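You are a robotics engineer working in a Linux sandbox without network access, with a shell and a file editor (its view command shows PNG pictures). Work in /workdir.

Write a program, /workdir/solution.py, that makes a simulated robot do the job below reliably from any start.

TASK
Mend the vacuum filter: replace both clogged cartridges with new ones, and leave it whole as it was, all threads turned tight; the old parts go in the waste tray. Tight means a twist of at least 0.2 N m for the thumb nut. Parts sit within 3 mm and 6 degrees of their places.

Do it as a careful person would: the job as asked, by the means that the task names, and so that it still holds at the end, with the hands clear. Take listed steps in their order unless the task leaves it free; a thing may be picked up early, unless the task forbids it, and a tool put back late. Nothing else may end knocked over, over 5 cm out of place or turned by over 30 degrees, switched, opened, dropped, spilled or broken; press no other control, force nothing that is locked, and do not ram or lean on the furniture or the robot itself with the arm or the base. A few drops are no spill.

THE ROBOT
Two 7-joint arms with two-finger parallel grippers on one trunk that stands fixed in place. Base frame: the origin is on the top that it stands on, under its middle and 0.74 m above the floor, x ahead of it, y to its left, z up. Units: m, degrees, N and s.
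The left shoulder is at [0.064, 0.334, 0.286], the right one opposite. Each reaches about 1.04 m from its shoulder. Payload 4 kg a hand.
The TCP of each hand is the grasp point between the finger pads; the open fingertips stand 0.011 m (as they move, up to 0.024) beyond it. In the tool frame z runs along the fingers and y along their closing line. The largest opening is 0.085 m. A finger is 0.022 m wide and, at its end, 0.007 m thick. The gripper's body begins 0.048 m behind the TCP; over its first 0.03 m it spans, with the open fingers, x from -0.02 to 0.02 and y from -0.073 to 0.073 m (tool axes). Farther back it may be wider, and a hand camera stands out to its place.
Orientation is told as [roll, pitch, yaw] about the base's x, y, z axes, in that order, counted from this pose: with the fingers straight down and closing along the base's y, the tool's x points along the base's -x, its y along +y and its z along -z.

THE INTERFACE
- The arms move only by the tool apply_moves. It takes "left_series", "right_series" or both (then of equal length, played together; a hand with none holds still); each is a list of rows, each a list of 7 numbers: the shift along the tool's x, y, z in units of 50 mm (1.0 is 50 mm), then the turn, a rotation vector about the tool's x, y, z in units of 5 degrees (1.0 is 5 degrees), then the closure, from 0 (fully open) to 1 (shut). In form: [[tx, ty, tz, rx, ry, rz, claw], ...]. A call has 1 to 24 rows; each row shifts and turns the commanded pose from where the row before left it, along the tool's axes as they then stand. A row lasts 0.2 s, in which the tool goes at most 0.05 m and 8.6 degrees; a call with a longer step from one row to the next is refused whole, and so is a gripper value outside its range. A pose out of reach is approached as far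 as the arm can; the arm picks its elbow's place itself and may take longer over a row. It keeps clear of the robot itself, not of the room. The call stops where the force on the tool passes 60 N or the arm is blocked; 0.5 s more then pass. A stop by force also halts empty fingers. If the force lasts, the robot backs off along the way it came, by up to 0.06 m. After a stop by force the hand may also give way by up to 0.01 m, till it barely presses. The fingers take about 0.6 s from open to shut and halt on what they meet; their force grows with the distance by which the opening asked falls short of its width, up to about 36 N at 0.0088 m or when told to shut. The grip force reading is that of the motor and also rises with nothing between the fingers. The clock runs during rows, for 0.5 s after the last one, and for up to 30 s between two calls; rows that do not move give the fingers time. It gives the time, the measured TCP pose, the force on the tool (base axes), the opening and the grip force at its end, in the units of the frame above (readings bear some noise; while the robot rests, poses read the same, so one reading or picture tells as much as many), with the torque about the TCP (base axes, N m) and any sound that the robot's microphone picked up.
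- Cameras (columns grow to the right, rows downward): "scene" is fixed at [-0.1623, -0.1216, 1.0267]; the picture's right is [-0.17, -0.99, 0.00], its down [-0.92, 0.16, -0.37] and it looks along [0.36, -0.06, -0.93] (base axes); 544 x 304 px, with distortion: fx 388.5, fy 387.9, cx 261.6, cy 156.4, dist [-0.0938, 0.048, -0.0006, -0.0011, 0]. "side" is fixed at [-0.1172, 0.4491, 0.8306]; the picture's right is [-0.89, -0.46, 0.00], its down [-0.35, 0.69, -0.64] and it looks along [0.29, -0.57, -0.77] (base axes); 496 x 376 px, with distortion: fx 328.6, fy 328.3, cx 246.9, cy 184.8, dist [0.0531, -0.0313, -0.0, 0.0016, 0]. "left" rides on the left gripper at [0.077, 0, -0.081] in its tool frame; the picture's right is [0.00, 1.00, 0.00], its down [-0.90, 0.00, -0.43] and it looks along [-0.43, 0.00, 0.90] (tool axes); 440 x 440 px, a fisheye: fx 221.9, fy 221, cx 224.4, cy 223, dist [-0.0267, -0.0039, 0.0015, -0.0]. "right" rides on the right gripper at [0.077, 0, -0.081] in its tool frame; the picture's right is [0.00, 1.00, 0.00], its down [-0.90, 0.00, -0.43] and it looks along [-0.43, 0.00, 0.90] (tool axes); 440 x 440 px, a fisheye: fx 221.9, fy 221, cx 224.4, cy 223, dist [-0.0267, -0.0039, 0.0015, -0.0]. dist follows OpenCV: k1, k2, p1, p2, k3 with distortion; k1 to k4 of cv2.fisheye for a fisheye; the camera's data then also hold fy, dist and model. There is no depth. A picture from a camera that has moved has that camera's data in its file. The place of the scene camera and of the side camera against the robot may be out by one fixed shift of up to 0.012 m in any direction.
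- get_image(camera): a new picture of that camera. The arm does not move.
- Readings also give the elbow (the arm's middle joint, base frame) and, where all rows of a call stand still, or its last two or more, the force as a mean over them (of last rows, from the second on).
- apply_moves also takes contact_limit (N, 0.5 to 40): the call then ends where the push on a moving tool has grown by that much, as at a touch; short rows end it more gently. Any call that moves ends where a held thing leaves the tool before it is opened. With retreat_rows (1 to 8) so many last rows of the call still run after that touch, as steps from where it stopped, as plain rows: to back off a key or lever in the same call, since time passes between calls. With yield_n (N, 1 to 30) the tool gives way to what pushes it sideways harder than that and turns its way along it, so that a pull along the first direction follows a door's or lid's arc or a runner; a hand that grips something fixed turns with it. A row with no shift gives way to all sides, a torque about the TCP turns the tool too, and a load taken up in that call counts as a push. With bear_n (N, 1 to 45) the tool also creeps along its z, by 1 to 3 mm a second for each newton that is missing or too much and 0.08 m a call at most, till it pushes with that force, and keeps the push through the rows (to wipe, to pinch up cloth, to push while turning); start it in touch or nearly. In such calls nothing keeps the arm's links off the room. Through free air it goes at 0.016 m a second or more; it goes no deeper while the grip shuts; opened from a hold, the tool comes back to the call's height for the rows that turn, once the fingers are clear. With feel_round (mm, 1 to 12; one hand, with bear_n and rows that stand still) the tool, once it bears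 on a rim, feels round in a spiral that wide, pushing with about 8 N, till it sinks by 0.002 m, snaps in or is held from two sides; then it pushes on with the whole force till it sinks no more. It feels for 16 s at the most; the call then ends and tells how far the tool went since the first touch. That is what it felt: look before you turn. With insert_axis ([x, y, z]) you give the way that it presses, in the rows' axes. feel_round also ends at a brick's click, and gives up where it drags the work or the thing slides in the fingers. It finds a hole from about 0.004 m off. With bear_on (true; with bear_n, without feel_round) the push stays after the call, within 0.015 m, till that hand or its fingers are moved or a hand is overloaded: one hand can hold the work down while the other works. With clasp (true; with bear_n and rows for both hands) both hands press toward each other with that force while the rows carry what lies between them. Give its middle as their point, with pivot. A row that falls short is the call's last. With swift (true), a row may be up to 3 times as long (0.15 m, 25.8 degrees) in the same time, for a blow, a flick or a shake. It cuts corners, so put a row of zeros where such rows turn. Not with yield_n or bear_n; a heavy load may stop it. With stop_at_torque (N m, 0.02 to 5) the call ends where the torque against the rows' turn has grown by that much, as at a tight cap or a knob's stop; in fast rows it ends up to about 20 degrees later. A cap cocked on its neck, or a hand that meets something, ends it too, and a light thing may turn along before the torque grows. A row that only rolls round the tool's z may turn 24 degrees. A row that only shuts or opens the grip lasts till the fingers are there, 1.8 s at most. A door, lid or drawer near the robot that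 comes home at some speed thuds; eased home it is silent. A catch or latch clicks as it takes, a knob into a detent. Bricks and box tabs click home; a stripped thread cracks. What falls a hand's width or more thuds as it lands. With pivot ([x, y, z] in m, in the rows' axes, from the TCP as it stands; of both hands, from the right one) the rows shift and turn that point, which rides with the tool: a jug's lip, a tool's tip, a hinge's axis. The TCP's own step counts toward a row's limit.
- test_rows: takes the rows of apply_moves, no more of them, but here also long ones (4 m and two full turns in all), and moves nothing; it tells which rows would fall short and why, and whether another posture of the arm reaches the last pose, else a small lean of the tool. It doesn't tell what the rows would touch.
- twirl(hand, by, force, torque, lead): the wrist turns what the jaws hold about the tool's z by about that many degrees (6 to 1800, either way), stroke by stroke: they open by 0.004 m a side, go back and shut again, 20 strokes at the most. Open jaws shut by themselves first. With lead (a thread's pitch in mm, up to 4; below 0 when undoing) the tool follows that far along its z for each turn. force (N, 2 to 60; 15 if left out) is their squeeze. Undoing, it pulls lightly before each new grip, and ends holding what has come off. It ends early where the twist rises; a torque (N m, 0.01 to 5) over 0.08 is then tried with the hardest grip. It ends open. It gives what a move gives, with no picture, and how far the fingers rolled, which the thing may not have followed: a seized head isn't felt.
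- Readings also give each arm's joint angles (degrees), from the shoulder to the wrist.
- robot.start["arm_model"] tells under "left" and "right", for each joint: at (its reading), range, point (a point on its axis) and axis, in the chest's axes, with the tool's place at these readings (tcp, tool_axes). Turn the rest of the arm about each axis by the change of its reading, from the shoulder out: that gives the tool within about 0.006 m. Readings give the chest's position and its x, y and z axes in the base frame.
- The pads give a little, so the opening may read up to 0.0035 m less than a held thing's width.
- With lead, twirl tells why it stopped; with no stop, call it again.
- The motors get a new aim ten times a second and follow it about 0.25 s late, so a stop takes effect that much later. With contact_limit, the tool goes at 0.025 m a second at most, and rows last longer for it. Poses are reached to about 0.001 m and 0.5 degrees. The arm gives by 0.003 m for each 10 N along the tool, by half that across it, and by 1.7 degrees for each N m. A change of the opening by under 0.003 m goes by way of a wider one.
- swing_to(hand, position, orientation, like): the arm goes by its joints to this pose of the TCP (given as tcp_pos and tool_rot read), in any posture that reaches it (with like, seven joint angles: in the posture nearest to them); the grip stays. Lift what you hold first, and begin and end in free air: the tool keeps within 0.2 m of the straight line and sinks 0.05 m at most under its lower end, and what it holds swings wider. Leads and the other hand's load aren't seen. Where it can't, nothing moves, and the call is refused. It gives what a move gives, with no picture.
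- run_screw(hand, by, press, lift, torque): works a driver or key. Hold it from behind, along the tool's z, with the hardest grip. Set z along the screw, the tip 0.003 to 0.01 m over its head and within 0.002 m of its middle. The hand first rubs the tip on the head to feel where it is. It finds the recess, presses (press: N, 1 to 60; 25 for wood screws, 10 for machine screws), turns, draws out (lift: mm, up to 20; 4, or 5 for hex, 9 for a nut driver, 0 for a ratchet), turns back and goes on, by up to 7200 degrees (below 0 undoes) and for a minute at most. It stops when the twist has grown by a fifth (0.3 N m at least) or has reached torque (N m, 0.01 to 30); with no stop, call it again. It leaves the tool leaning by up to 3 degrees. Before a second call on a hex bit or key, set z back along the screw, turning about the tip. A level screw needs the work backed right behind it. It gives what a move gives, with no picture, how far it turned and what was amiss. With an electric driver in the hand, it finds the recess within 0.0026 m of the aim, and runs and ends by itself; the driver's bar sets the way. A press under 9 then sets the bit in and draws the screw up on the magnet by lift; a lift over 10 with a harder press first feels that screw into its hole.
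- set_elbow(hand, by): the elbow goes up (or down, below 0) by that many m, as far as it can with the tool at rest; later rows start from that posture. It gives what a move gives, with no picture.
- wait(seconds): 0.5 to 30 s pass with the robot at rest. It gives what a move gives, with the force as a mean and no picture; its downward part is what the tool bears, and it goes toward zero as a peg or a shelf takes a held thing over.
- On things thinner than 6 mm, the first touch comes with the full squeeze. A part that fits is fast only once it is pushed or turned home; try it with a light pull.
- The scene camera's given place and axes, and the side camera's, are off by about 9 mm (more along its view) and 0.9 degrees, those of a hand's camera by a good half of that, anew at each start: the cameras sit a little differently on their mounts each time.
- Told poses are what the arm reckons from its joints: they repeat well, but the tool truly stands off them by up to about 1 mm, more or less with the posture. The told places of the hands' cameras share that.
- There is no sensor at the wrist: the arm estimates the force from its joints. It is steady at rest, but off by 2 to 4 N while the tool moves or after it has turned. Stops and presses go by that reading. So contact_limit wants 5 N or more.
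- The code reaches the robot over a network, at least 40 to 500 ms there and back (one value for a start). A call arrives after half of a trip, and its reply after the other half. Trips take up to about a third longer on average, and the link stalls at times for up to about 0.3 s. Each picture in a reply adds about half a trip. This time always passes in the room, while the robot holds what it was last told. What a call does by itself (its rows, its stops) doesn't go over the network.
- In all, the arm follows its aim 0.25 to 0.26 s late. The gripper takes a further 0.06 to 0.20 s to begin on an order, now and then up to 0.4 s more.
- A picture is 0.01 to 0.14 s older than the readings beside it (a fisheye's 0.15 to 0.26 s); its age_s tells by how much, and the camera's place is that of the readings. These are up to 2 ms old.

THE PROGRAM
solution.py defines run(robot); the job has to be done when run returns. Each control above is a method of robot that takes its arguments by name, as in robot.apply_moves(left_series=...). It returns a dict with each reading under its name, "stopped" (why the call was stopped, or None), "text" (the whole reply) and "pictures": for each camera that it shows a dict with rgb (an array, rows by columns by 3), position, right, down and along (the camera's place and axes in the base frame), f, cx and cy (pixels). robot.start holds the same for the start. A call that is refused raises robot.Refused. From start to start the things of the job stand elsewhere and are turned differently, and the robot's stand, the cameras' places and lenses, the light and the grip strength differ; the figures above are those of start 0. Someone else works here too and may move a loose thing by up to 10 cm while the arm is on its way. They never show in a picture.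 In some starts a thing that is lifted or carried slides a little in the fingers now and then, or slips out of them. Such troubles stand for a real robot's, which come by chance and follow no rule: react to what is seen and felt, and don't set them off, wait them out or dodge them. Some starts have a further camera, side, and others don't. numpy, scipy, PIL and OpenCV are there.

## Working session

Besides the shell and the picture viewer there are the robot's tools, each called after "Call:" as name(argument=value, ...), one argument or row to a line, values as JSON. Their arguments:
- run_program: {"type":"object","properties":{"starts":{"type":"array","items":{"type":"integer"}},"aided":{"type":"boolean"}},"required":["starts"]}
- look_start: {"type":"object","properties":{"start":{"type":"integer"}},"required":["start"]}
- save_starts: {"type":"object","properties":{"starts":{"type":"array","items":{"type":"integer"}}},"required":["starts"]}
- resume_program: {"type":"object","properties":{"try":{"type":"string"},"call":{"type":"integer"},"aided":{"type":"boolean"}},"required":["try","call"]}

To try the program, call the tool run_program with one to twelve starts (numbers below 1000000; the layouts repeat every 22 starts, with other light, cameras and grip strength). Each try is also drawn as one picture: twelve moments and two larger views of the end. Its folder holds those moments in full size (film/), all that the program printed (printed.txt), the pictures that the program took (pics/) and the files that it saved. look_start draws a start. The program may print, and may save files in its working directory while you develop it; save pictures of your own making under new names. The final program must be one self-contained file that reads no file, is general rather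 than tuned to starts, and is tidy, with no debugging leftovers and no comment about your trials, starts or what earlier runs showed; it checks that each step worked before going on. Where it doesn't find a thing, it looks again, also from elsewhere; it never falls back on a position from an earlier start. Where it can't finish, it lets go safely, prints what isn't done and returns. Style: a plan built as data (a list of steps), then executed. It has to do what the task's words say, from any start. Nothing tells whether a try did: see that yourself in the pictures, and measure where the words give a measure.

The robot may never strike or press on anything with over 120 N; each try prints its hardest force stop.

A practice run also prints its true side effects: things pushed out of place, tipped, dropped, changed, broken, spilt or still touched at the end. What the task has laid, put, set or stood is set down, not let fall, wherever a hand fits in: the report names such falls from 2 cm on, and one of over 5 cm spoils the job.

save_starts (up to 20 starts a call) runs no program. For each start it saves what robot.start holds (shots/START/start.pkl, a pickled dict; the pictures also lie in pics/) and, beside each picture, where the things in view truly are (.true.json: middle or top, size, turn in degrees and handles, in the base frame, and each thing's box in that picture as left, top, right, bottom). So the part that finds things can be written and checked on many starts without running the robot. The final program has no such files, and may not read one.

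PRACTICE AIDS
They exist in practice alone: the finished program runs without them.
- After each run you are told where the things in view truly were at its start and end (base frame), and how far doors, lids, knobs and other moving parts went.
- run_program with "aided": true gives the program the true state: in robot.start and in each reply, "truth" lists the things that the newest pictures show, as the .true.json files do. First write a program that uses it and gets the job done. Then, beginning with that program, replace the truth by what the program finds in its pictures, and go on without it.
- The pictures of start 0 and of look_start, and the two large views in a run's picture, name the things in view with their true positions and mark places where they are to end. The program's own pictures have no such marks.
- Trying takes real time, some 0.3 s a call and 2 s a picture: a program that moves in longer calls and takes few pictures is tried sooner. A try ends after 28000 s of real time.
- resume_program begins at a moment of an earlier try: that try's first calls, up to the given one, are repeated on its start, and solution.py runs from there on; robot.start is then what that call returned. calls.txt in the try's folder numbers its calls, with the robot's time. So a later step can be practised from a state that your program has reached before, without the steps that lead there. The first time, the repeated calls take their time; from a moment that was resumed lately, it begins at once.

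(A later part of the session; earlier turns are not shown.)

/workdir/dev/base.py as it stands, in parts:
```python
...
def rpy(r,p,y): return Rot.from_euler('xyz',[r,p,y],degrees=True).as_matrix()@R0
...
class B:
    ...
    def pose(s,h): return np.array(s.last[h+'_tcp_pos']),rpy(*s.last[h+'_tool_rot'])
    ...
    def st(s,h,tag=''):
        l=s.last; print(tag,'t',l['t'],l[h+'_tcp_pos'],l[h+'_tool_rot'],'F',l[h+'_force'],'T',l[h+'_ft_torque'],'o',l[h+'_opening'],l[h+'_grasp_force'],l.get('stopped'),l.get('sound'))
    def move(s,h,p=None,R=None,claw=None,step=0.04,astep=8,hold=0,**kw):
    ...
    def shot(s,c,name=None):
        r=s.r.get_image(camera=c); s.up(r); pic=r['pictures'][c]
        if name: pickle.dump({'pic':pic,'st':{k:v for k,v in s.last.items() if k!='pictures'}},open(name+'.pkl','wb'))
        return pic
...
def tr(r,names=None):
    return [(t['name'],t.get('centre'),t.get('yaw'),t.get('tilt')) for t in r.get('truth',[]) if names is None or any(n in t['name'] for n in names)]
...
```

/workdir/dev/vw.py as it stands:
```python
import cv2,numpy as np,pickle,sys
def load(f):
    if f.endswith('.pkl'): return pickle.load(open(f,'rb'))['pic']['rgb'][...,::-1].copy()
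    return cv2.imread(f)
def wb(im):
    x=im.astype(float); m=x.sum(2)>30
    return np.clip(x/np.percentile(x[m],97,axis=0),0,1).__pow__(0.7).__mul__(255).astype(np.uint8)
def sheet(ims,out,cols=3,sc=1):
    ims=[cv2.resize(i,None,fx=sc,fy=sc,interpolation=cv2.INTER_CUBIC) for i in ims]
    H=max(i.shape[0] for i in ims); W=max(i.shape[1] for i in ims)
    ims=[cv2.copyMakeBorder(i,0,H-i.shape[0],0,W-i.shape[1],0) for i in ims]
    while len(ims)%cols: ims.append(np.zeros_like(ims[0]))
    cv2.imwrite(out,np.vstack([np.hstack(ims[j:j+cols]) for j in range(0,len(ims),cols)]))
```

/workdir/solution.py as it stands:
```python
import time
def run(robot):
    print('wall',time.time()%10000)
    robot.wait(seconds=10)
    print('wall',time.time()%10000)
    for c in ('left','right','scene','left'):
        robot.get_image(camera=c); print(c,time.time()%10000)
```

View /workdir/v/a.png

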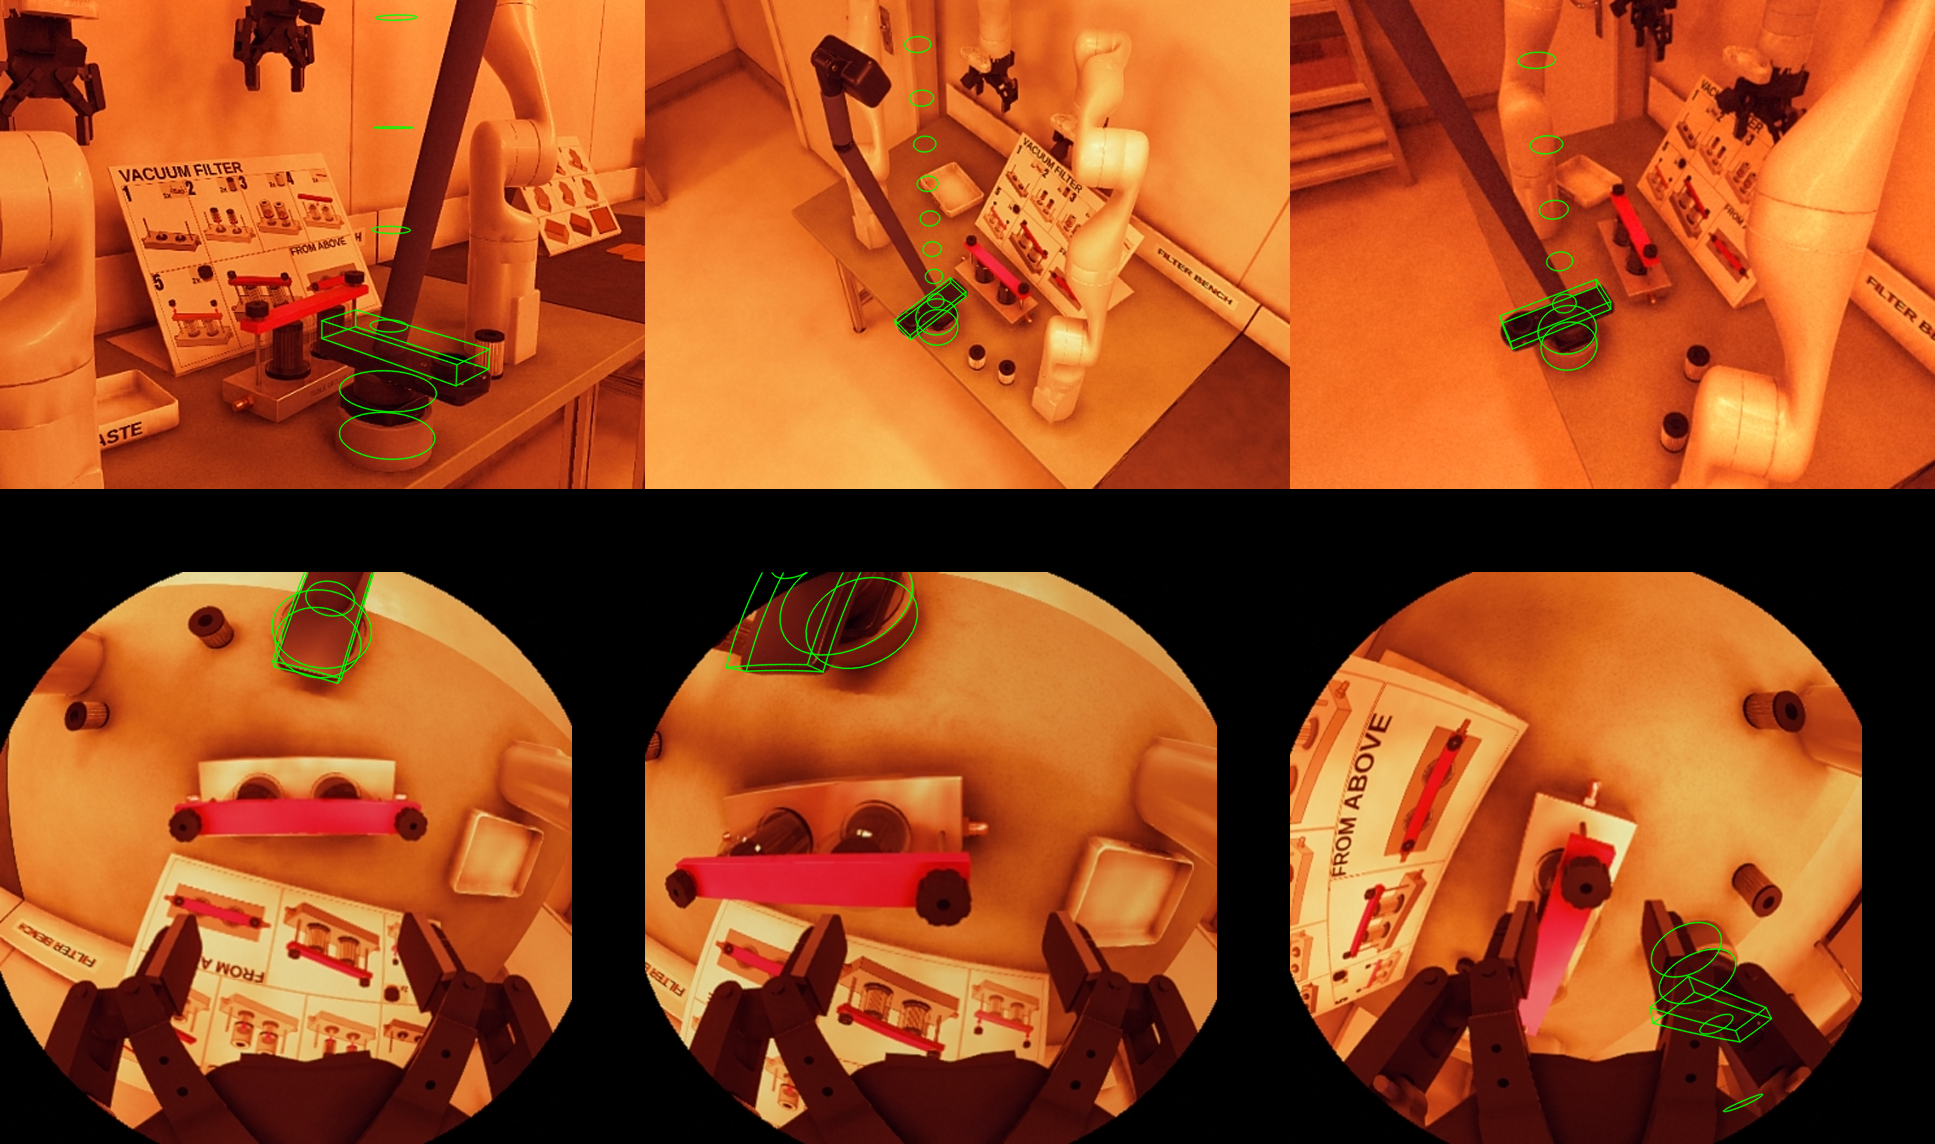

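Call:
run_program(
  starts=[0,1,2,3,4,5,6,7],
  aided=true,
)

```text
start 0: the program ran to its end; ended at 11 s after 5 calls; force stops 0; side effects: none; picture: runs/006_start0/film.png
truly, at the start (base frame, m): filter manifold middle [0.163, -0.109, 0.058], turned -101.0 degrees; new cartridge middle [-0.025, -0.242, 0.028], turned -100.0 degrees; filter bowl middle [0.171, -0.068, 0.064], turned -101.0 degrees; new cartridge middle [0.023, -0.42, 0.028], turned -100.0 degrees; filter bowl middle [0.154, -0.15, 0.064], turned -101.0 degrees; filter yoke middle [0.163, -0.109, 0.104], turned -101.0 degrees; thumb nut middle [0.181, -0.017, 0.119], turned -101.0 degrees; thumb nut middle [0.144, -0.201, 0.119], turned -101.0 degrees; clogged cartridge middle [0.171, -0.068, 0.063], turned -101.0 degrees; clogged cartridge middle [0.154, -0.15, 0.063], turned -101.0 degrees; waste tray top [0.073, 0.167, 0.004], turned -62.0 degrees; leaflet middle [0.353, -0.171, 0.133], turned -92.0 degrees
truly, at the end (base frame, m): filter manifold middle [0.163, -0.109, 0.058], turned -101.0 degrees; new cartridge middle [-0.025, -0.242, 0.028], turned -100.0 degrees; filter bowl middle [0.171, -0.068, 0.064], turned -101.0 degrees; new cartridge middle [0.023, -0.42, 0.028], turned -100.0 degrees; filter bowl middle [0.154, -0.15, 0.064], turned -101.0 degrees; filter yoke middle [0.163, -0.109, 0.104], turned -101.0 degrees; thumb nut middle [0.181, -0.017, 0.119], turned -101.0 degrees; thumb nut middle [0.144, -0.201, 0.119], turned -101.0 degrees; clogged cartridge middle [0.171, -0.068, 0.063], turned -101.0 degrees; clogged cartridge middle [0.154, -0.15, 0.063], turned -101.0 degrees; waste tray top [0.073, 0.167, 0.004], turned -62.0 degrees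; leaflet middle [0.353, -0.171, 0.133], turned -92.0 degrees
wall 1826.8933188915253
wall 1835.4975800514221
left 1837.1768443584442
right 1838.2830953598022
scene 1839.1353540420532
left 1840.272706270218

start 1: the program ran to its end; ended at 11 s after 5 calls; force stops 0; side effects: none; picture: runs/006_start1/film.png
truly, at the start (base frame, m): filter manifold middle [0.194, 0.024, 0.058], turned -75.0 degrees; new cartridge middle [0.02, -0.117, 0.028], turned -103.0 degrees; filter bowl middle [0.183, 0.064, 0.064], turned -75.0 degrees; new cartridge middle [0.137, -0.267, 0.028], turned -70.0 degrees; filter bowl middle [0.205, -0.017, 0.064], turned -75.0 degrees; filter yoke middle [0.194, 0.024, 0.104], turned -75.0 degrees; thumb nut middle [0.169, 0.114, 0.119], turned -75.0 degrees; thumb nut middle [0.218, -0.067, 0.119], turned -75.0 degrees; clogged cartridge middle [0.183, 0.064, 0.063], turned -75.0 degrees; clogged cartridge middle [0.205, -0.017, 0.063], turned -75.0 degrees; waste tray top [0.189, 0.34, 0.004], turned -82.0 degrees; leaflet middle [0.41, 0.088, 0.133], turned -92.0 degrees; door lever middle [0.464, 0.761, 0.281], turned to -0.0 degrees (shut 0.0, open 40.0); waste tray middle [0.189, 0.34, 0.015], turned -82.0 degrees
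truly, at the end (base frame, m): filter manifold middle [0.194, 0.024, 0.058], turned -75.0 degrees; new cartridge middle [0.02, -0.117, 0.028], turned -103.0 degrees; filter bowl middle [0.183, 0.064, 0.064], turned -75.0 degrees; new cartridge middle [0.137, -0.267, 0.028], turned -70.0 degrees; filter bowl middle [0.205, -0.017, 0.064], turned -75.0 degrees; filter yoke middle [0.194, 0.024, 0.104], turned -75.0 degrees; thumb nut middle [0.169, 0.114, 0.119], turned -75.0 degrees; thumb nut middle [0.218, -0.067, 0.119], turned -75.0 degrees; clogged cartridge middle [0.183, 0.064, 0.063], turned -75.0 degrees; clogged cartridge middle [0.205, -0.017, 0.063], turned -75.0 degrees; waste tray top [0.189, 0.34, 0.004], turned -82.0 degrees; leaflet middle [0.41, 0.088, 0.133], turned -92.0 degrees; door lever middle [0.464, 0.761, 0.281], turned to -0.0 degrees (shut 0.0, open 40.0); waste tray middle [0.189, 0.34, 0.015], turned -82.0 degrees
truly, parts that move: door lever turns from 0 (shut) to 40 (open) degrees: -0 at the start, -0 to -0 on the way, -0 at the end
wall 1795.9291994571686
wall 1803.8857941627502
left 1805.3633589744568
right 1806.5701036453247
scene 1807.5143473148346
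left 1808.693307876587

start 2: the program ran to its end; ended at 11 s after 5 calls; force stops 0; side effects: none; picture: runs/006_start2/film.png
truly, at the start (base frame, m): filter manifold middle [0.149, 0.131, 0.058], turned -105.0 degrees; new cartridge middle [-0.002, -0.093, 0.028], turned -91.0 degrees; filter bowl middle [0.159, 0.172, 0.064], turned -105.0 degrees; new cartridge middle [0.156, -0.161, 0.028], turned -88.0 degrees; filter bowl middle [0.138, 0.091, 0.064], turned -105.0 degrees; filter yoke middle [0.149, 0.131, 0.104], turned -105.0 degrees; thumb nut middle [0.173, 0.222, 0.119], turned -105.0 degrees; thumb nut middle [0.125, 0.041, 0.119], turned -105.0 degrees; clogged cartridge middle [0.159, 0.172, 0.063], turned -105.0 degrees; clogged cartridge middle [0.138, 0.091, 0.063], turned -105.0 degrees; waste tray top [0.227, 0.43, 0.004], turned -107.0 degrees; leaflet middle [0.355, 0.076, 0.133], turned -94.0 degrees; waste tray middle [0.227, 0.43, 0.015], turned -107.0 degrees; door lever middle [0.464, 0.861, 0.281], turned to -0.0 degrees (shut 0.0, open 40.0)
truly, at the end (base frame, m): filter manifold middle [0.149, 0.131, 0.058], turned -105.0 degrees; new cartridge middle [-0.002, -0.093, 0.028], turned -91.0 degrees; filter bowl middle [0.159, 0.172, 0.064], turned -105.0 degrees; new cartridge middle [0.156, -0.161, 0.028], turned -88.0 degrees; filter bowl middle [0.138, 0.091, 0.064], turned -105.0 degrees; filter yoke middle [0.149, 0.131, 0.104], turned -105.0 degrees; thumb nut middle [0.173, 0.222, 0.119], turned -105.0 degrees; thumb nut middle [0.125, 0.041, 0.119], turned -105.0 degrees; clogged cartridge middle [0.159, 0.172, 0.063], turned -105.0 degrees; clogged cartridge middle [0.138, 0.091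, 0.063], turned -105.0 degrees; waste tray top [0.227, 0.43, 0.004], turned -107.0 degrees; leaflet middle [0.355, 0.076, 0.133], turned -94.0 degrees; waste tray middle [0.227, 0.43, 0.015], turned -107.0 degrees; door lever middle [0.464, 0.861, 0.281], turned to -0.0 degrees (shut 0.0, open 40.0)
truly, parts that move: door lever turns from 0 (shut) to 40 (open) degrees: -0 at the start, -0 to -0 on the way, -0 at the end
wall 1825.2012684345245
wall 1833.3506321907043
left 1835.1036286354065
right 1836.5866923332214
scene 1837.4351296424866
left 1838.5358641147614

start 3: the program ran to its end; ended at 12 s after 5 calls; force stops 0; side effects: none; picture: runs/006_start3/film.png
truly, at the start (base frame, m): filter manifold middle [0.148, -0.016, 0.058], turned -96.0 degrees; new cartridge middle [-0.001, -0.102, 0.028], turned -124.0 degrees; filter bowl middle [0.152, 0.026, 0.064], turned -96.0 degrees; new cartridge middle [0.027, -0.186, 0.028], turned -105.0 degrees; filter bowl middle [0.143, -0.057, 0.064], turned -96.0 degrees; filter yoke middle [0.148, -0.016, 0.104], turned -96.0 degrees; thumb nut middle [0.157, 0.078, 0.119], turned -96.0 degrees; thumb nut middle [0.138, -0.109, 0.119], turned -96.0 degrees; clogged cartridge middle [0.152, 0.026, 0.063], turned -96.0 degrees; clogged cartridge middle [0.143, -0.057, 0.063], turned -96.0 degrees; waste tray top [0.263, 0.329, 0.004], turned -99.0 degrees; leaflet middle [0.358, -0.023, 0.133], turned -91.0 degrees; waste tray middle [0.263, 0.329, 0.015], turned -99.0 degrees
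truly, at the end (base frame, m): filter manifold middle [0.148, -0.016, 0.058], turned -96.0 degrees; new cartridge middle [-0.001, -0.102, 0.028], turned -124.0 degrees; filter bowl middle [0.152, 0.026, 0.064], turned -96.0 degrees; new cartridge middle [0.027, -0.186, 0.028], turned -105.0 degrees; filter bowl middle [0.143, -0.057, 0.064], turned -96.0 degrees; filter yoke middle [0.148, -0.016, 0.104], turned -96.0 degrees; thumb nut middle [0.157, 0.078, 0.119], turned -96.0 degrees; thumb nut middle [0.138, -0.109, 0.119], turned -96.0 degrees; clogged cartridge middle [0.152, 0.026, 0.063], turned -96.0 degrees; clogged cartridge middle [0.143, -0.057, 0.063], turned -96.0 degrees; waste tray top [0.263, 0.329, 0.004], turned -99.0 degrees; leaflet middle [0.358, -0.023, 0.133], turned -91.0 degrees; waste tray middle [0.263, 0.329, 0.015], turned -99.0 degrees
wall 1795.5365011692047
wall 1804.0891480445862
left 1805.8556509017944
right 1806.9038338661194
scene 1807.9995362758636
left 1809.1361210346222

start 4: the program ran to its end; ended at 12 s after 5 calls; force stops 0; side effects: none; picture: runs/006_start4/film.png
truly, at the start (base frame, m): filter manifold middle [0.168, -0.056, 0.058], turned -84.0 degrees; new cartridge middle [0.025, -0.246, 0.028], turned -119.0 degrees; filter bowl middle [0.164, -0.015, 0.064], turned -84.0 degrees; new cartridge middle [0.136, -0.418, 0.028], turned -109.0 degrees; filter bowl middle [0.172, -0.098, 0.064], turned -84.0 degrees; filter yoke middle [0.168, -0.056, 0.104], turned -84.0 degrees; thumb nut middle [0.158, 0.037, 0.119], turned -84.0 degrees; thumb nut middle [0.178, -0.15, 0.119], turned -84.0 degrees; clogged cartridge middle [0.164, -0.015, 0.063], turned -84.0 degrees; clogged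 cartridge middle [0.172, -0.098, 0.063], turned -84.0 degrees; waste tray top [0.252, 0.198, 0.004], turned -97.0 degrees; leaflet middle [0.399, -0.154, 0.133], turned -90.0 degrees; waste tray middle [0.252, 0.198, 0.015], turned -97.0 degrees
truly, at the end (base frame, m): filter manifold middle [0.168, -0.056, 0.058], turned -84.0 degrees; new cartridge middle [0.025, -0.246, 0.028], turned -119.0 degrees; filter bowl middle [0.164, -0.015, 0.064], turned -84.0 degrees; new cartridge middle [0.136, -0.418, 0.028], turned -109.0 degrees; filter bowl middle [0.172, -0.098, 0.064], turned -84.0 degrees; filter yoke middle [0.168, -0.056, 0.104], turned -84.0 degrees; thumb nut middle [0.158, 0.037, 0.119], turned -84.0 degrees; thumb nut middle [0.178, -0.15, 0.119], turned -84.0 degrees; clogged cartridge middle [0.164, -0.015, 0.063], turned -84.0 degrees; clogged cartridge middle [0.172, -0.098, 0.063], turned -84.0 degrees; waste tray top [0.252, 0.198, 0.004], turned -97.0 degrees; leaflet middle [0.399, -0.154, 0.133], turned -90.0 degrees; waste tray middle [0.252, 0.198, 0.015], turned -97.0 degrees
wall 1825.461861371994
wall 1833.4818391799927
left 1835.283845424652
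right 1836.8661930561066
scene 1837.9247617721558
left 1839.157653093338

start 5: the program ran to its end; ended at 11 s after 5 calls; force stops 0; side effects: none; picture: runs/006_start5/film.png
truly, at the start (base frame, m): filter manifold middle [0.178, 0.102, 0.058], turned -81.0 degrees; new cartridge middle [0.158, -0.126, 0.028], turned -70.0 degrees; filter bowl middle [0.171, 0.144, 0.064], turned -81.0 degrees; new cartridge middle [0.199, -0.201, 0.028], turned -76.0 degrees; filter bowl middle [0.185, 0.061, 0.064], turned -81.0 degrees; filter yoke middle [0.178, 0.102, 0.104], turned -81.0 degrees; thumb nut middle [0.162, 0.195, 0.119], turned -81.0 degrees; thumb nut middle [0.193, 0.01, 0.119], turned -81.0 degrees; clogged cartridge middle [0.171, 0.144, 0.063], turned -81.0 degrees; clogged cartridge middle [0.185, 0.061, 0.063], turned -81.0 degrees; waste tray top [0.275, 0.353, 0.004], turned -112.0 degrees; leaflet middle [0.393, 0.017, 0.133], turned -88.0 degrees; waste tray middle [0.275, 0.353, 0.015], turned -112.0 degrees; door lever middle [0.464, 0.862, 0.281], turned to -0.0 degrees (shut 0.0, open 40.0)
truly, at the end (base frame, m): filter manifold middle [0.178, 0.102, 0.058], turned -81.0 degrees; new cartridge middle [0.158, -0.126, 0.028], turned -70.0 degrees; filter bowl middle [0.171, 0.144, 0.064], turned -81.0 degrees; new cartridge middle [0.199, -0.201, 0.028], turned -76.0 degrees; filter bowl middle [0.185, 0.061, 0.064], turned -81.0 degrees; filter yoke middle [0.178, 0.102, 0.104], turned -81.0 degrees; thumb nut middle [0.162, 0.195, 0.119], turned -81.0 degrees; thumb nut middle [0.193, 0.01, 0.119], turned -81.0 degrees; clogged cartridge middle [0.171, 0.144, 0.063], turned -81.0 degrees; clogged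 cartridge middle [0.185, 0.061, 0.063], turned -81.0 degrees; waste tray top [0.275, 0.353, 0.004], turned -112.0 degrees; leaflet middle [0.393, 0.017, 0.133], turned -88.0 degrees; waste tray middle [0.275, 0.353, 0.015], turned -112.0 degrees; door lever middle [0.464, 0.862, 0.281], turned to -0.0 degrees (shut 0.0, open 40.0)
truly, parts that move: door lever turns from 0 (shut) to 40 (open) degrees: -0 at the start, -0 to -0 on the way, -0 at the end
wall 1826.9281301498413
wall 1834.9981818199158
left 1836.83438205719
right 1838.0536859035492
scene 1838.9585075378418
left 1840.189070224762

start 6: the program ran to its end; ended at 12 s after 5 calls; force stops 0; side effects: none; picture: runs/006_start6/film.png
truly, at the start (base frame, m): filter manifold middle [0.163, -0.062, 0.058], turned -63.0 degrees; new cartridge middle [-0.021, -0.257, 0.028], turned -74.0 degrees; filter bowl middle [0.144, -0.025, 0.064], turned -63.0 degrees; new cartridge middle [0.175, -0.273, 0.028], turned -58.0 degrees; filter bowl middle [0.182, -0.1, 0.064], turned -63.0 degrees; filter yoke middle [0.163, -0.062, 0.104], turned -63.0 degrees; thumb nut middle [0.12, 0.021, 0.119], turned -63.0 degrees; thumb nut middle [0.205, -0.146, 0.119], turned -63.0 degrees; clogged cartridge middle [0.144, -0.025, 0.063], turned -63.0 degrees; clogged cartridge middle [0.182, -0.1, 0.063], turned -63.0 degrees; waste tray top [0.202, 0.18, 0.004], turned -90.0 degrees; leaflet middle [0.4, -0.126, 0.133], turned -85.0 degrees; waste tray middle [0.202, 0.18, 0.015], turned -90.0 degrees
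truly, at the end (base frame, m): filter manifold middle [0.163, -0.062, 0.058], turned -63.0 degrees; new cartridge middle [-0.021, -0.257, 0.028], turned -74.0 degrees; filter bowl middle [0.144, -0.025, 0.064], turned -63.0 degrees; new cartridge middle [0.175, -0.273, 0.028], turned -58.0 degrees; filter bowl middle [0.182, -0.1, 0.064], turned -63.0 degrees; filter yoke middle [0.163, -0.062, 0.104], turned -63.0 degrees; thumb nut middle [0.12, 0.021, 0.119], turned -63.0 degrees; thumb nut middle [0.205, -0.146, 0.119], turned -63.0 degrees; clogged cartridge middle [0.144, -0.025, 0.063], turned -63.0 degrees; clogged cartridge middle [0.182, -0.1, 0.063], turned -63.0 degrees; waste tray top [0.202, 0.18, 0.004], turned -90.0 degrees; leaflet middle [0.4, -0.126, 0.133], turned -85.0 degrees; waste tray middle [0.202, 0.18, 0.015], turned -90.0 degrees
wall 1795.1676445007324
wall 1803.1351041793823
left 1804.9366204738617
right 1806.3081574440002
scene 1807.3867287635803
left 1808.8530061244965

start 7: the program ran to its end; ended at 11 s after 5 calls; force stops 0; side effects: none; picture: runs/006_start7/film.png
truly, at the start (base frame, m): filter manifold middle [0.173, -0.049, 0.058], turned -67.0 degrees; new cartridge middle [0.14, -0.27, 0.028], turned -101.0 degrees; filter bowl middle [0.156, -0.01, 0.064], turned -67.0 degrees; new cartridge middle [0.155, -0.334, 0.028], turned -74.0 degrees; filter bowl middle [0.189, -0.088, 0.064], turned -67.0 degrees; filter yoke middle [0.173, -0.049, 0.104], turned -67.0 degrees; thumb nut middle [0.136, 0.037, 0.119], turned -67.0 degrees; thumb nut middle [0.209, -0.136, 0.119], turned -67.0 degrees; clogged cartridge middle [0.156, -0.01, 0.063], turned -67.0 degrees; clogged cartridge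 middle [0.189, -0.088, 0.063], turned -67.0 degrees; waste tray top [0.217, 0.232, 0.004], turned -84.0 degrees; leaflet middle [0.41, -0.049, 0.133], turned -89.0 degrees; waste tray middle [0.217, 0.232, 0.015], turned -84.0 degrees
truly, at the end (base frame, m): filter manifold middle [0.173, -0.049, 0.058], turned -67.0 degrees; new cartridge middle [0.14, -0.27, 0.028], turned -101.0 degrees; filter bowl middle [0.156, -0.01, 0.064], turned -67.0 degrees; new cartridge middle [0.155, -0.334, 0.028], turned -74.0 degrees; filter bowl middle [0.189, -0.088, 0.064], turned -67.0 degrees; filter yoke middle [0.173, -0.049, 0.104], turned -67.0 degrees; thumb nut middle [0.136, 0.037, 0.119], turned -67.0 degrees; thumb nut middle [0.209, -0.136, 0.119], turned -67.0 degrees; clogged cartridge middle [0.156, -0.01, 0.063], turned -67.0 degrees; clogged cartridge middle [0.189, -0.088, 0.063], turned -67.0 degrees; waste tray top [0.217, 0.232, 0.004], turned -84.0 degrees; leaflet middle [0.41, -0.049, 0.133], turned -89.0 degrees; waste tray middle [0.217, 0.232, 0.015], turned -84.0 degrees
wall 1795.2970836162567
wall 1803.593899011612
left 1805.2382991313934
right 1806.4121143817902
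scene 1807.1837198734283
left 1808.4177389144897
```

```bash
cd /workdir; cat > dev/e4.py <<'E'
def run(robot):
    b=B(robot); h='right'; b.claw[h]=1.0
    def T(n): return [t for t in b.last['truth'] if n in t['name']]
    def exact(p,R=None):
        b.move(h,p,R,step=0.02); b.move(h,p,R,hold=1)
    def put(xy,z,R,claw,tag):
        b.move(h,[*xy,0.2],R); b.shot(h,tag+'_c')
        b.move(h,[*xy,z+0.008],R)
        r=b.move(h,[*xy,z-0.006],R,contact_limit=6,step=0.002); b.st(h,'set'+tag)
        b.move(h,claw=claw); b.move(h,[*xy,z+0.06],R); b.shot(h,tag+'_n')
        b.move(h,[*xy,0.2],R); b.shot(h,tag+'_f')
    p,Rn=b.pose(h)
    b.move(h,p+[0,0,0.04],step=0.01)
    R=rpy(0,0,-75); R2=rpy(0,0,15)
    b.move(h,[0.2,0,0.2],R2)
    put([0.1,0.16],0.031,R2,0.45,'nut')
    C=np.array(T('manif')[0]['centre'][:2]); u=np.array([np.cos(np.radians(-75)),np.sin(np.radians(-75))])
    b.move(h,[*C,0.2],R); b.shot(h,'y0')
    exact([*C,0.1205],R); b.st(h,'at yoke')
    b.move(h,claw=1.0); b.st(h,'grip'); b.shot(h,'y1')
    b.move(h,[*C,0.15],R,step=0.004); b.st(h,'lift'); b.shot(h,'y2'); print(tr(b.last,['yoke','bowl','manif']))
    b.move(h,[*C,0.2],R)
    put([0.37,-0.29],0.0245,rpy(0,0,-90),0.45,'yoke')
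    b.move(h,[*C,0.2],R2); b.shot(h,'b0')
    for s,xy in ((1,[0.26,-0.17]),(-1,[0.02,0.19])):
        S=C+s*0.042*u
        b.move(h,[*S,0.2],R,claw=0.0); b.move(h,[*S,0.14],R); b.shot(h,f'b1{s}')
        exact([*S,0.09],R); b.move(h,claw=1.0); b.st(h,'grip bowl'); b.shot(h,f'b2{s}')
        for z in (0.093,0.097,0.105):
            b.move(h,[*S,z],R,step=0.002); b.st(h,'lift')
        b.move(h,[*S,0.2],R,step=0.015); b.st(h,'lift'); b.shot(h,f'b3{s}'); print(tr(b.last,['clog','bowl','manif']))
        put(xy,0.06,rpy(0,0,-90),0.0,f'bowl{s}')
    b.move(h,[*C,0.2],R2); b.shot(h,'c0')
    for s,xy in ((1,[0.2,0.30]),(-1,[0.21,0.36])):
        S=C+s*0.042*u
        b.move(h,[*S,0.2],R,claw=0.3); b.move(h,[*S,0.14],R); b.shot(h,f'c1{s}')
        exact([*S,0.09],R); b.move(h,claw=1.0); b.st(h,'grip cart'); b.shot(h,f'c2{s}')
        for z in (0.093,0.097,0.105):
            b.move(h,[*S,z],R,step=0.002); b.st(h,'lift')
        b.move(h,[*S,0.2],R,step=0.015); b.st(h,'lift'); b.shot(h,f'c3{s}'); print(tr(b.last,['clog','manif']))
        put(xy,0.059,rpy(0,0,-100),0.3,f'old{s}')
    b.move(h,[*C,0.2],R2); b.shot(h,'m0')
    b.move(h,[*C,0.14],R2); b.shot(h,'m1')
    b.move(h,[*C,0.15],R); b.shot(h,'m2')
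E
cat dev/base.py dev/e4.py > solution.py
```

```text
(no output)
```

Call:
resume_program(
  try="005_start1",
  call=50,
  aided=true,
)

```text
start 1: the program ran to its end; ended at 535 s after 131 calls; force stops 0; side effects: twin old was dropped, not set down; twin old was dropped, not set down; picture: runs/007_start1/film.png
truly, at the start (base frame, m): filter manifold middle [0.194, 0.024, 0.058], turned -75.0 degrees; new cartridge middle [0.02, -0.117, 0.028], turned -103.0 degrees; filter bowl middle [0.183, 0.064, 0.064], turned -75.0 degrees; new cartridge middle [0.137, -0.267, 0.028], turned -70.0 degrees; filter bowl middle [0.205, -0.017, 0.064], turned -75.0 degrees; filter yoke middle [0.194, 0.024, 0.104], turned -75.0 degrees; thumb nut middle [0.169, 0.114, 0.119], turned -75.0 degrees; thumb nut middle [0.218, -0.067, 0.119], turned -75.0 degrees; clogged cartridge middle [0.183, 0.064, 0.063], turned -75.0 degrees; clogged cartridge middle [0.205, -0.017, 0.063], turned -75.0 degrees; waste tray top [0.189, 0.34, 0.004], turned -82.0 degrees; leaflet middle [0.41, 0.088, 0.133], turned -92.0 degrees; door lever middle [0.464, 0.761, 0.281], turned to -0.0 degrees (shut 0.0, open 40.0); waste tray middle [0.189, 0.34, 0.015], turned -82.0 degrees
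truly, at the end (base frame, m): filter manifold middle [0.195, 0.02, 0.058], turned -75.0 degrees; new cartridge middle [0.02, -0.117, 0.028], turned -103.0 degrees; filter bowl middle [0.05, 0.166, 0.034], turned -87.0 degrees; new cartridge middle [0.137, -0.267, 0.028], turned -70.0 degrees; filter bowl middle [0.259, -0.17, 0.034], turned -89.0 degrees; filter yoke middle [0.371, -0.29, 0.006], turned -90.0 degrees; thumb nut middle [0.244, 0.179, 0.009], turned 110.0 degrees; thumb nut middle [0.1, 0.16, 0.009], turned 108.0 degrees; clogged cartridge middle [0.199, 0.241, 0.028], turned -90.0 degrees; clogged cartridge middle [0.146, 0.198, 0.019], turned 178.0 degrees; waste tray top [0.189, 0.34, 0.004], turned -82.0 degrees; leaflet middle [0.41, 0.088, 0.133], turned -92.0 degrees; door lever middle [0.464, 0.761, 0.281], turned to -0.0 degrees (shut 0.0, open 40.0); waste tray middle [0.189, 0.34, 0.015], turned -82.0 degrees
truly, parts that move: door lever turns from 0 (shut) to 40 (open) degrees: -0 at the start, -0 to -0 on the way, -0 at the end
.1] T [-0.15, 0.19, -0.13] o 0.056 39.6 None None
lift t 414.6 [0.1842, 0.0609, 0.1048] [-0.3, -0.1, -74.9] F [1.0, 0.5, -0.8] T [-0.04, 0.14, -0.2] o 0.056 39.1 None None
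lift t 416.6 [0.1837, 0.0603, 0.2008] [0.3, 0.0, -75.0] F [0.7, -1.3, 0.3] T [0.21, 0.02, 0.06] o 0.056 39.4 None None
[('filter manifold', [0.195, 0.02, 0.058], -75.0, 0), ('filter bowl', [0.184, 0.06, 0.174], -75.0, 0), ('filter bowl', [0.259, -0.17, 0.034], -89.0, 0), ('clogged cartridge', [0.184, 0.06, 0.063], -75.0, 0), ('clogged cartridge', [0.205, -0.021, 0.063], -75.0, 0)]
setbowl-1 t 438.2 [0.0508, 0.1664, 0.2005] [-0.2, -0.1, -87.4] F [0.0, -0.2, -0.4] T [0.02, -0.02, -0.03] o 0.056 39.5 None None
grip cart t 452.9 [0.2063, -0.02, 0.0911] [0.3, 0.2, -74.8] F [-0.5, 0.4, -1.0] T [-0.13, -0.04, 0.05] o 0.038 40.2 None None
lift t 454.2 [0.206, -0.021, 0.0923] [-0.2, 0.3, -75.3] F [0.1, 1.3, -1.6] T [-0.18, 0.02, -0.03] o 0.038 40.4 None None
lift t 455.4 [0.2059, -0.0204, 0.0975] [-0.2, -0.2, -74.8] F [-0.3, 1.1, -1.8] T [-0.14, -0.04, -0.17] o 0.038 40.0 None None
lift t 456.9 [0.2059, -0.0209, 0.1053] [0.0, -0.1, -75.2] F [-0.8, 0.6, -1.5] T [-0.08, -0.09, -0.02] o 0.038 40.4 None None
lift t 459.7 [0.2057, -0.0208, 0.1984] [0.1, 0.0, -74.7] F [0.5, 1.1, 2.0] T [-0.28, 0.15, -0.05] o 0.038 39.9 None None
[('filter manifold', [0.195, 0.02, 0.058], -75.0, 0), ('clogged cartridge', [0.184, 0.06, 0.063], -75.0, 0), ('clogged cartridge', [0.205, -0.021, 0.17], -75.0, 0)]
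setold1 t 482.0 [0.2012, 0.2512, 0.1657] [0.1, 0.0, -96.4] F [-0.2, 0.4, -0.2] T [-0.04, -0.1, 0.08] o 0.038 40.3 None None
grip cart t 492.7 [0.184, 0.061, 0.0902] [-0.2, 0.3, -74.9] F [-0.7, 3.3, -1.6] T [-0.49, -0.16, 0.03] o 0.038 40.1 None None
lift t 494.0 [0.1838, 0.0609, 0.0926] [-0.2, -0.1, -74.9] F [-0.4, 3.6, -1.6] T [-0.47, 0.03, -0.05] o 0.038 40.0 None None
lift t 495.3 [0.1841, 0.0603, 0.097] [0.2, 0.2, -75.4] F [-2.6, 4.6, -1.5] T [-0.27, 0.0, -0.02] o 0.038 39.4 None None
lift t 496.9 [0.1845, 0.0613, 0.1051] [0.3, 0.0, -74.9] F [0.7, 2.1, -1.6] T [-0.46, 0.06, -0.2] o 0.038 39.8 None None
lift t 499.0 [0.1846, 0.0603, 0.2007] [-0.1, -0.2, -74.9] F [-1.2, 2.7, -2.0] T [-0.41, -0.11, -0.34] o 0.038 39.8 None None
[('filter manifold', [0.195, 0.02, 0.058], -75.0, 0), ('clogged cartridge', [0.184, 0.059, 0.173], -75.0, 1), ('clogged cartridge', [0.146, 0.198, 0.019], 178.0, 90)]
setold-1 t 523.5 [0.1997, 0.2418, 0.1985] [0.1, -0.1, -90.0] F [-0.1, -0.2, -0.7] T [0.01, 0.06, 0.0] o 0.038 39.7 None None
```

```bash
cd /workdir; d=$(ls -d runs/* | tail -1); grep -v ^STOP $d/printed.txt | cut -c1-170 | head -32; python3 -c "
import sys; sys.path.insert(0,'dev')
from vw import *
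sheet([load(f'$d/{k}.pkl')[::-1,::-1][60:] for k in 'y1 y2 yoke_n b0 b11 b31 bowl1_n bowl1_f c0 c31 m0 m1'.split()],'v/a.png',4,1.1)
"
```

```text
setnut t 346.8 [0.1001, 0.1596, 0.0304] [-0.2, 0.2, 14.9] F [-0.9, 1.2, 0.0] T [-0.23, -0.23, 0.33] o 0.0268 39.6 stopped in row 7 (right hand): the force on the tool cha
at yoke t 356.7 [0.1956, 0.0203, 0.1208] [0.0, 0.3, -75.1] F [0.3, -4.6, -2.3] T [0.61, -0.11, 0.08] o 0.0468 0.0 None None
grip t 357.9 [0.1953, 0.0202, 0.1206] [-0.1, 0.3, -75.1] F [-0.2, -5.1, -1.9] T [0.63, 0.02, 0.14] o 0.0279 39.5 None None
lift t 360.4 [0.1953, 0.0206, 0.1502] [0.0, -0.1, -75.2] F [0.2, -5.2, -4.3] T [0.78, 0.14, 0.1] o 0.0279 39.5 None None
[('filter manifold', [0.195, 0.02, 0.058], -75.0, 0), ('filter bowl', [0.184, 0.06, 0.064], -75.0, 0), ('filter bowl', [0.205, -0.021, 0.064], -75.0, 0), ('filter yoke', 
setyoke t 369.4 [0.3705, -0.2897, 0.0239] [0.1, 0.1, -89.8] F [-0.3, -0.6, -1.3] T [0.27, -0.04, 0.19] o 0.0279 39.6 stopped in row 7 (right hand): the force on the tool 
grip bowl t 385.2 [0.2063, -0.0204, 0.0904] [0.1, 0.4, -75.2] F [-1.0, -1.1, -0.5] T [0.12, -0.22, -0.02] o 0.056 39.9 None None
lift t 386.5 [0.2056, -0.0204, 0.0927] [0.1, -0.1, -74.6] F [-1.3, -0.4, -1.3] T [0.31, -0.17, 0.11] o 0.056 38.9 None None
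lift t 388.5 [0.2054, -0.0204, 0.0974] [0.0, -0.1, -75.1] F [-1.3, -0.7, -1.8] T [0.23, -0.18, 0.04] o 0.056 39.0 None None
lift t 389.9 [0.2055, -0.021, 0.1047] [0.0, -0.1, -75.1] F [-0.2, 0.1, -1.7] T [-0.09, -0.12, -0.03] o 0.056 40.0 None None
lift t 392.0 [0.2064, -0.02, 0.1999] [0.0, -0.1, -75.2] F [0.5, -0.4, -0.7] T [0.06, -0.01, -0.14] o 0.056 39.2 None None
[('filter manifold', [0.195, 0.02, 0.058], -75.0, 0), ('filter bowl', [0.184, 0.06, 0.064], -75.0, 0), ('filter bowl', [0.206, -0.021, 0.173], -75.0, 0), ('clogged cartri
setbowl1 t 397.3 [0.2597, -0.17, 0.0607] [0.1, 0.1, -89.7] F [-0.4, -0.7, 0.8] T [0.29, -0.05, 0.01] o 0.056 40.2 stopped in row 6 (right hand): the force on the tool cha
grip bowl t 410.4 [0.1839, 0.0613, 0.0908] [0.2, -0.2, -75.0] F [-0.6, 1.2, 2.4] T [-0.26, -0.02, -0.07] o 0.056 39.6 None None
lift t 411.6 [0.1843, 0.0603, 0.0924] [-0.2, 0.2, -75.0] F [0.5, 3.5, -0.8] T [-0.21, 0.17, -0.1] o 0.056 39.9 None None
lift t 412.9 [0.1844, 0.0601, 0.0965] [0.2, -0.1, -74.9] F [0.3, 1.3, 0.1] T [-0.15, 0.19, -0.13] o 0.056 39.6 None None
lift t 414.6 [0.1842, 0.0609, 0.1048] [-0.3, -0.1, -74.9] F [1.0, 0.5, -0.8] T [-0.04, 0.14, -0.2] o 0.056 39.1 None None
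lift t 416.6 [0.1837, 0.0603, 0.2008] [0.3, 0.0, -75.0] F [0.7, -1.3, 0.3] T [0.21, 0.02, 0.06] o 0.056 39.4 None None
[('filter manifold', [0.195, 0.02, 0.058], -75.0, 0), ('filter bowl', [0.184, 0.06, 0.174], -75.0, 0), ('filter bowl', [0.259, -0.17, 0.034], -89.0, 0), ('clogged cartrid
setbowl-1 t 438.2 [0.0508, 0.1664, 0.2005] [-0.2, -0.1, -87.4] F [0.0, -0.2, -0.4] T [0.02, -0.02, -0.03] o 0.056 39.5 None None
grip cart t 452.9 [0.2063, -0.02, 0.0911] [0.3, 0.2, -74.8] F [-0.5, 0.4, -1.0] T [-0.13, -0.04, 0.05] o 0.038 40.2 None None
lift t 454.2 [0.206, -0.021, 0.0923] [-0.2, 0.3, -75.3] F [0.1, 1.3, -1.6] T [-0.18, 0.02, -0.03] o 0.038 40.4 None None
lift t 455.4 [0.2059, -0.0204, 0.0975] [-0.2, -0.2, -74.8] F [-0.3, 1.1, -1.8] T [-0.14, -0.04, -0.17] o 0.038 40.0 None None
lift t 456.9 [0.2059, -0.0209, 0.1053] [0.0, -0.1, -75.2] F [-0.8, 0.6, -1.5] T [-0.08, -0.09, -0.02] o 0.038 40.4 None None
lift t 459.7 [0.2057, -0.0208, 0.1984] [0.1, 0.0, -74.7] F [0.5, 1.1, 2.0] T [-0.28, 0.15, -0.05] o 0.038 39.9 None None
[('filter manifold', [0.195, 0.02, 0.058], -75.0, 0), ('clogged cartridge', [0.184, 0.06, 0.063], -75.0, 0), ('clogged cartridge', [0.205, -0.021, 0.17], -75.0, 0)]
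setold1 t 482.0 [0.2012, 0.2512, 0.1657] [0.1, 0.0, -96.4] F [-0.2, 0.4, -0.2] T [-0.04, -0.1, 0.08] o 0.038 40.3 None None
grip cart t 492.7 [0.184, 0.061, 0.0902] [-0.2, 0.3, -74.9] F [-0.7, 3.3, -1.6] T [-0.49, -0.16, 0.03] o 0.038 40.1 None None
lift t 494.0 [0.1838, 0.0609, 0.0926] [-0.2, -0.1, -74.9] F [-0.4, 3.6, -1.6] T [-0.47, 0.03, -0.05] o 0.038 40.0 None None
lift t 495.3 [0.1841, 0.0603, 0.097] [0.2, 0.2, -75.4] F [-2.6, 4.6, -1.5] T [-0.27, 0.0, -0.02] o 0.038 39.4 None None
lift t 496.9 [0.1845, 0.0613, 0.1051] [0.3, 0.0, -74.9] F [0.7, 2.1, -1.6] T [-0.46, 0.06, -0.2] o 0.038 39.8 None None
lift t 499.0 [0.1846, 0.0603, 0.2007] [-0.1, -0.2, -74.9] F [-1.2, 2.7, -2.0] T [-0.41, -0.11, -0.34] o 0.038 39.8 None None
```

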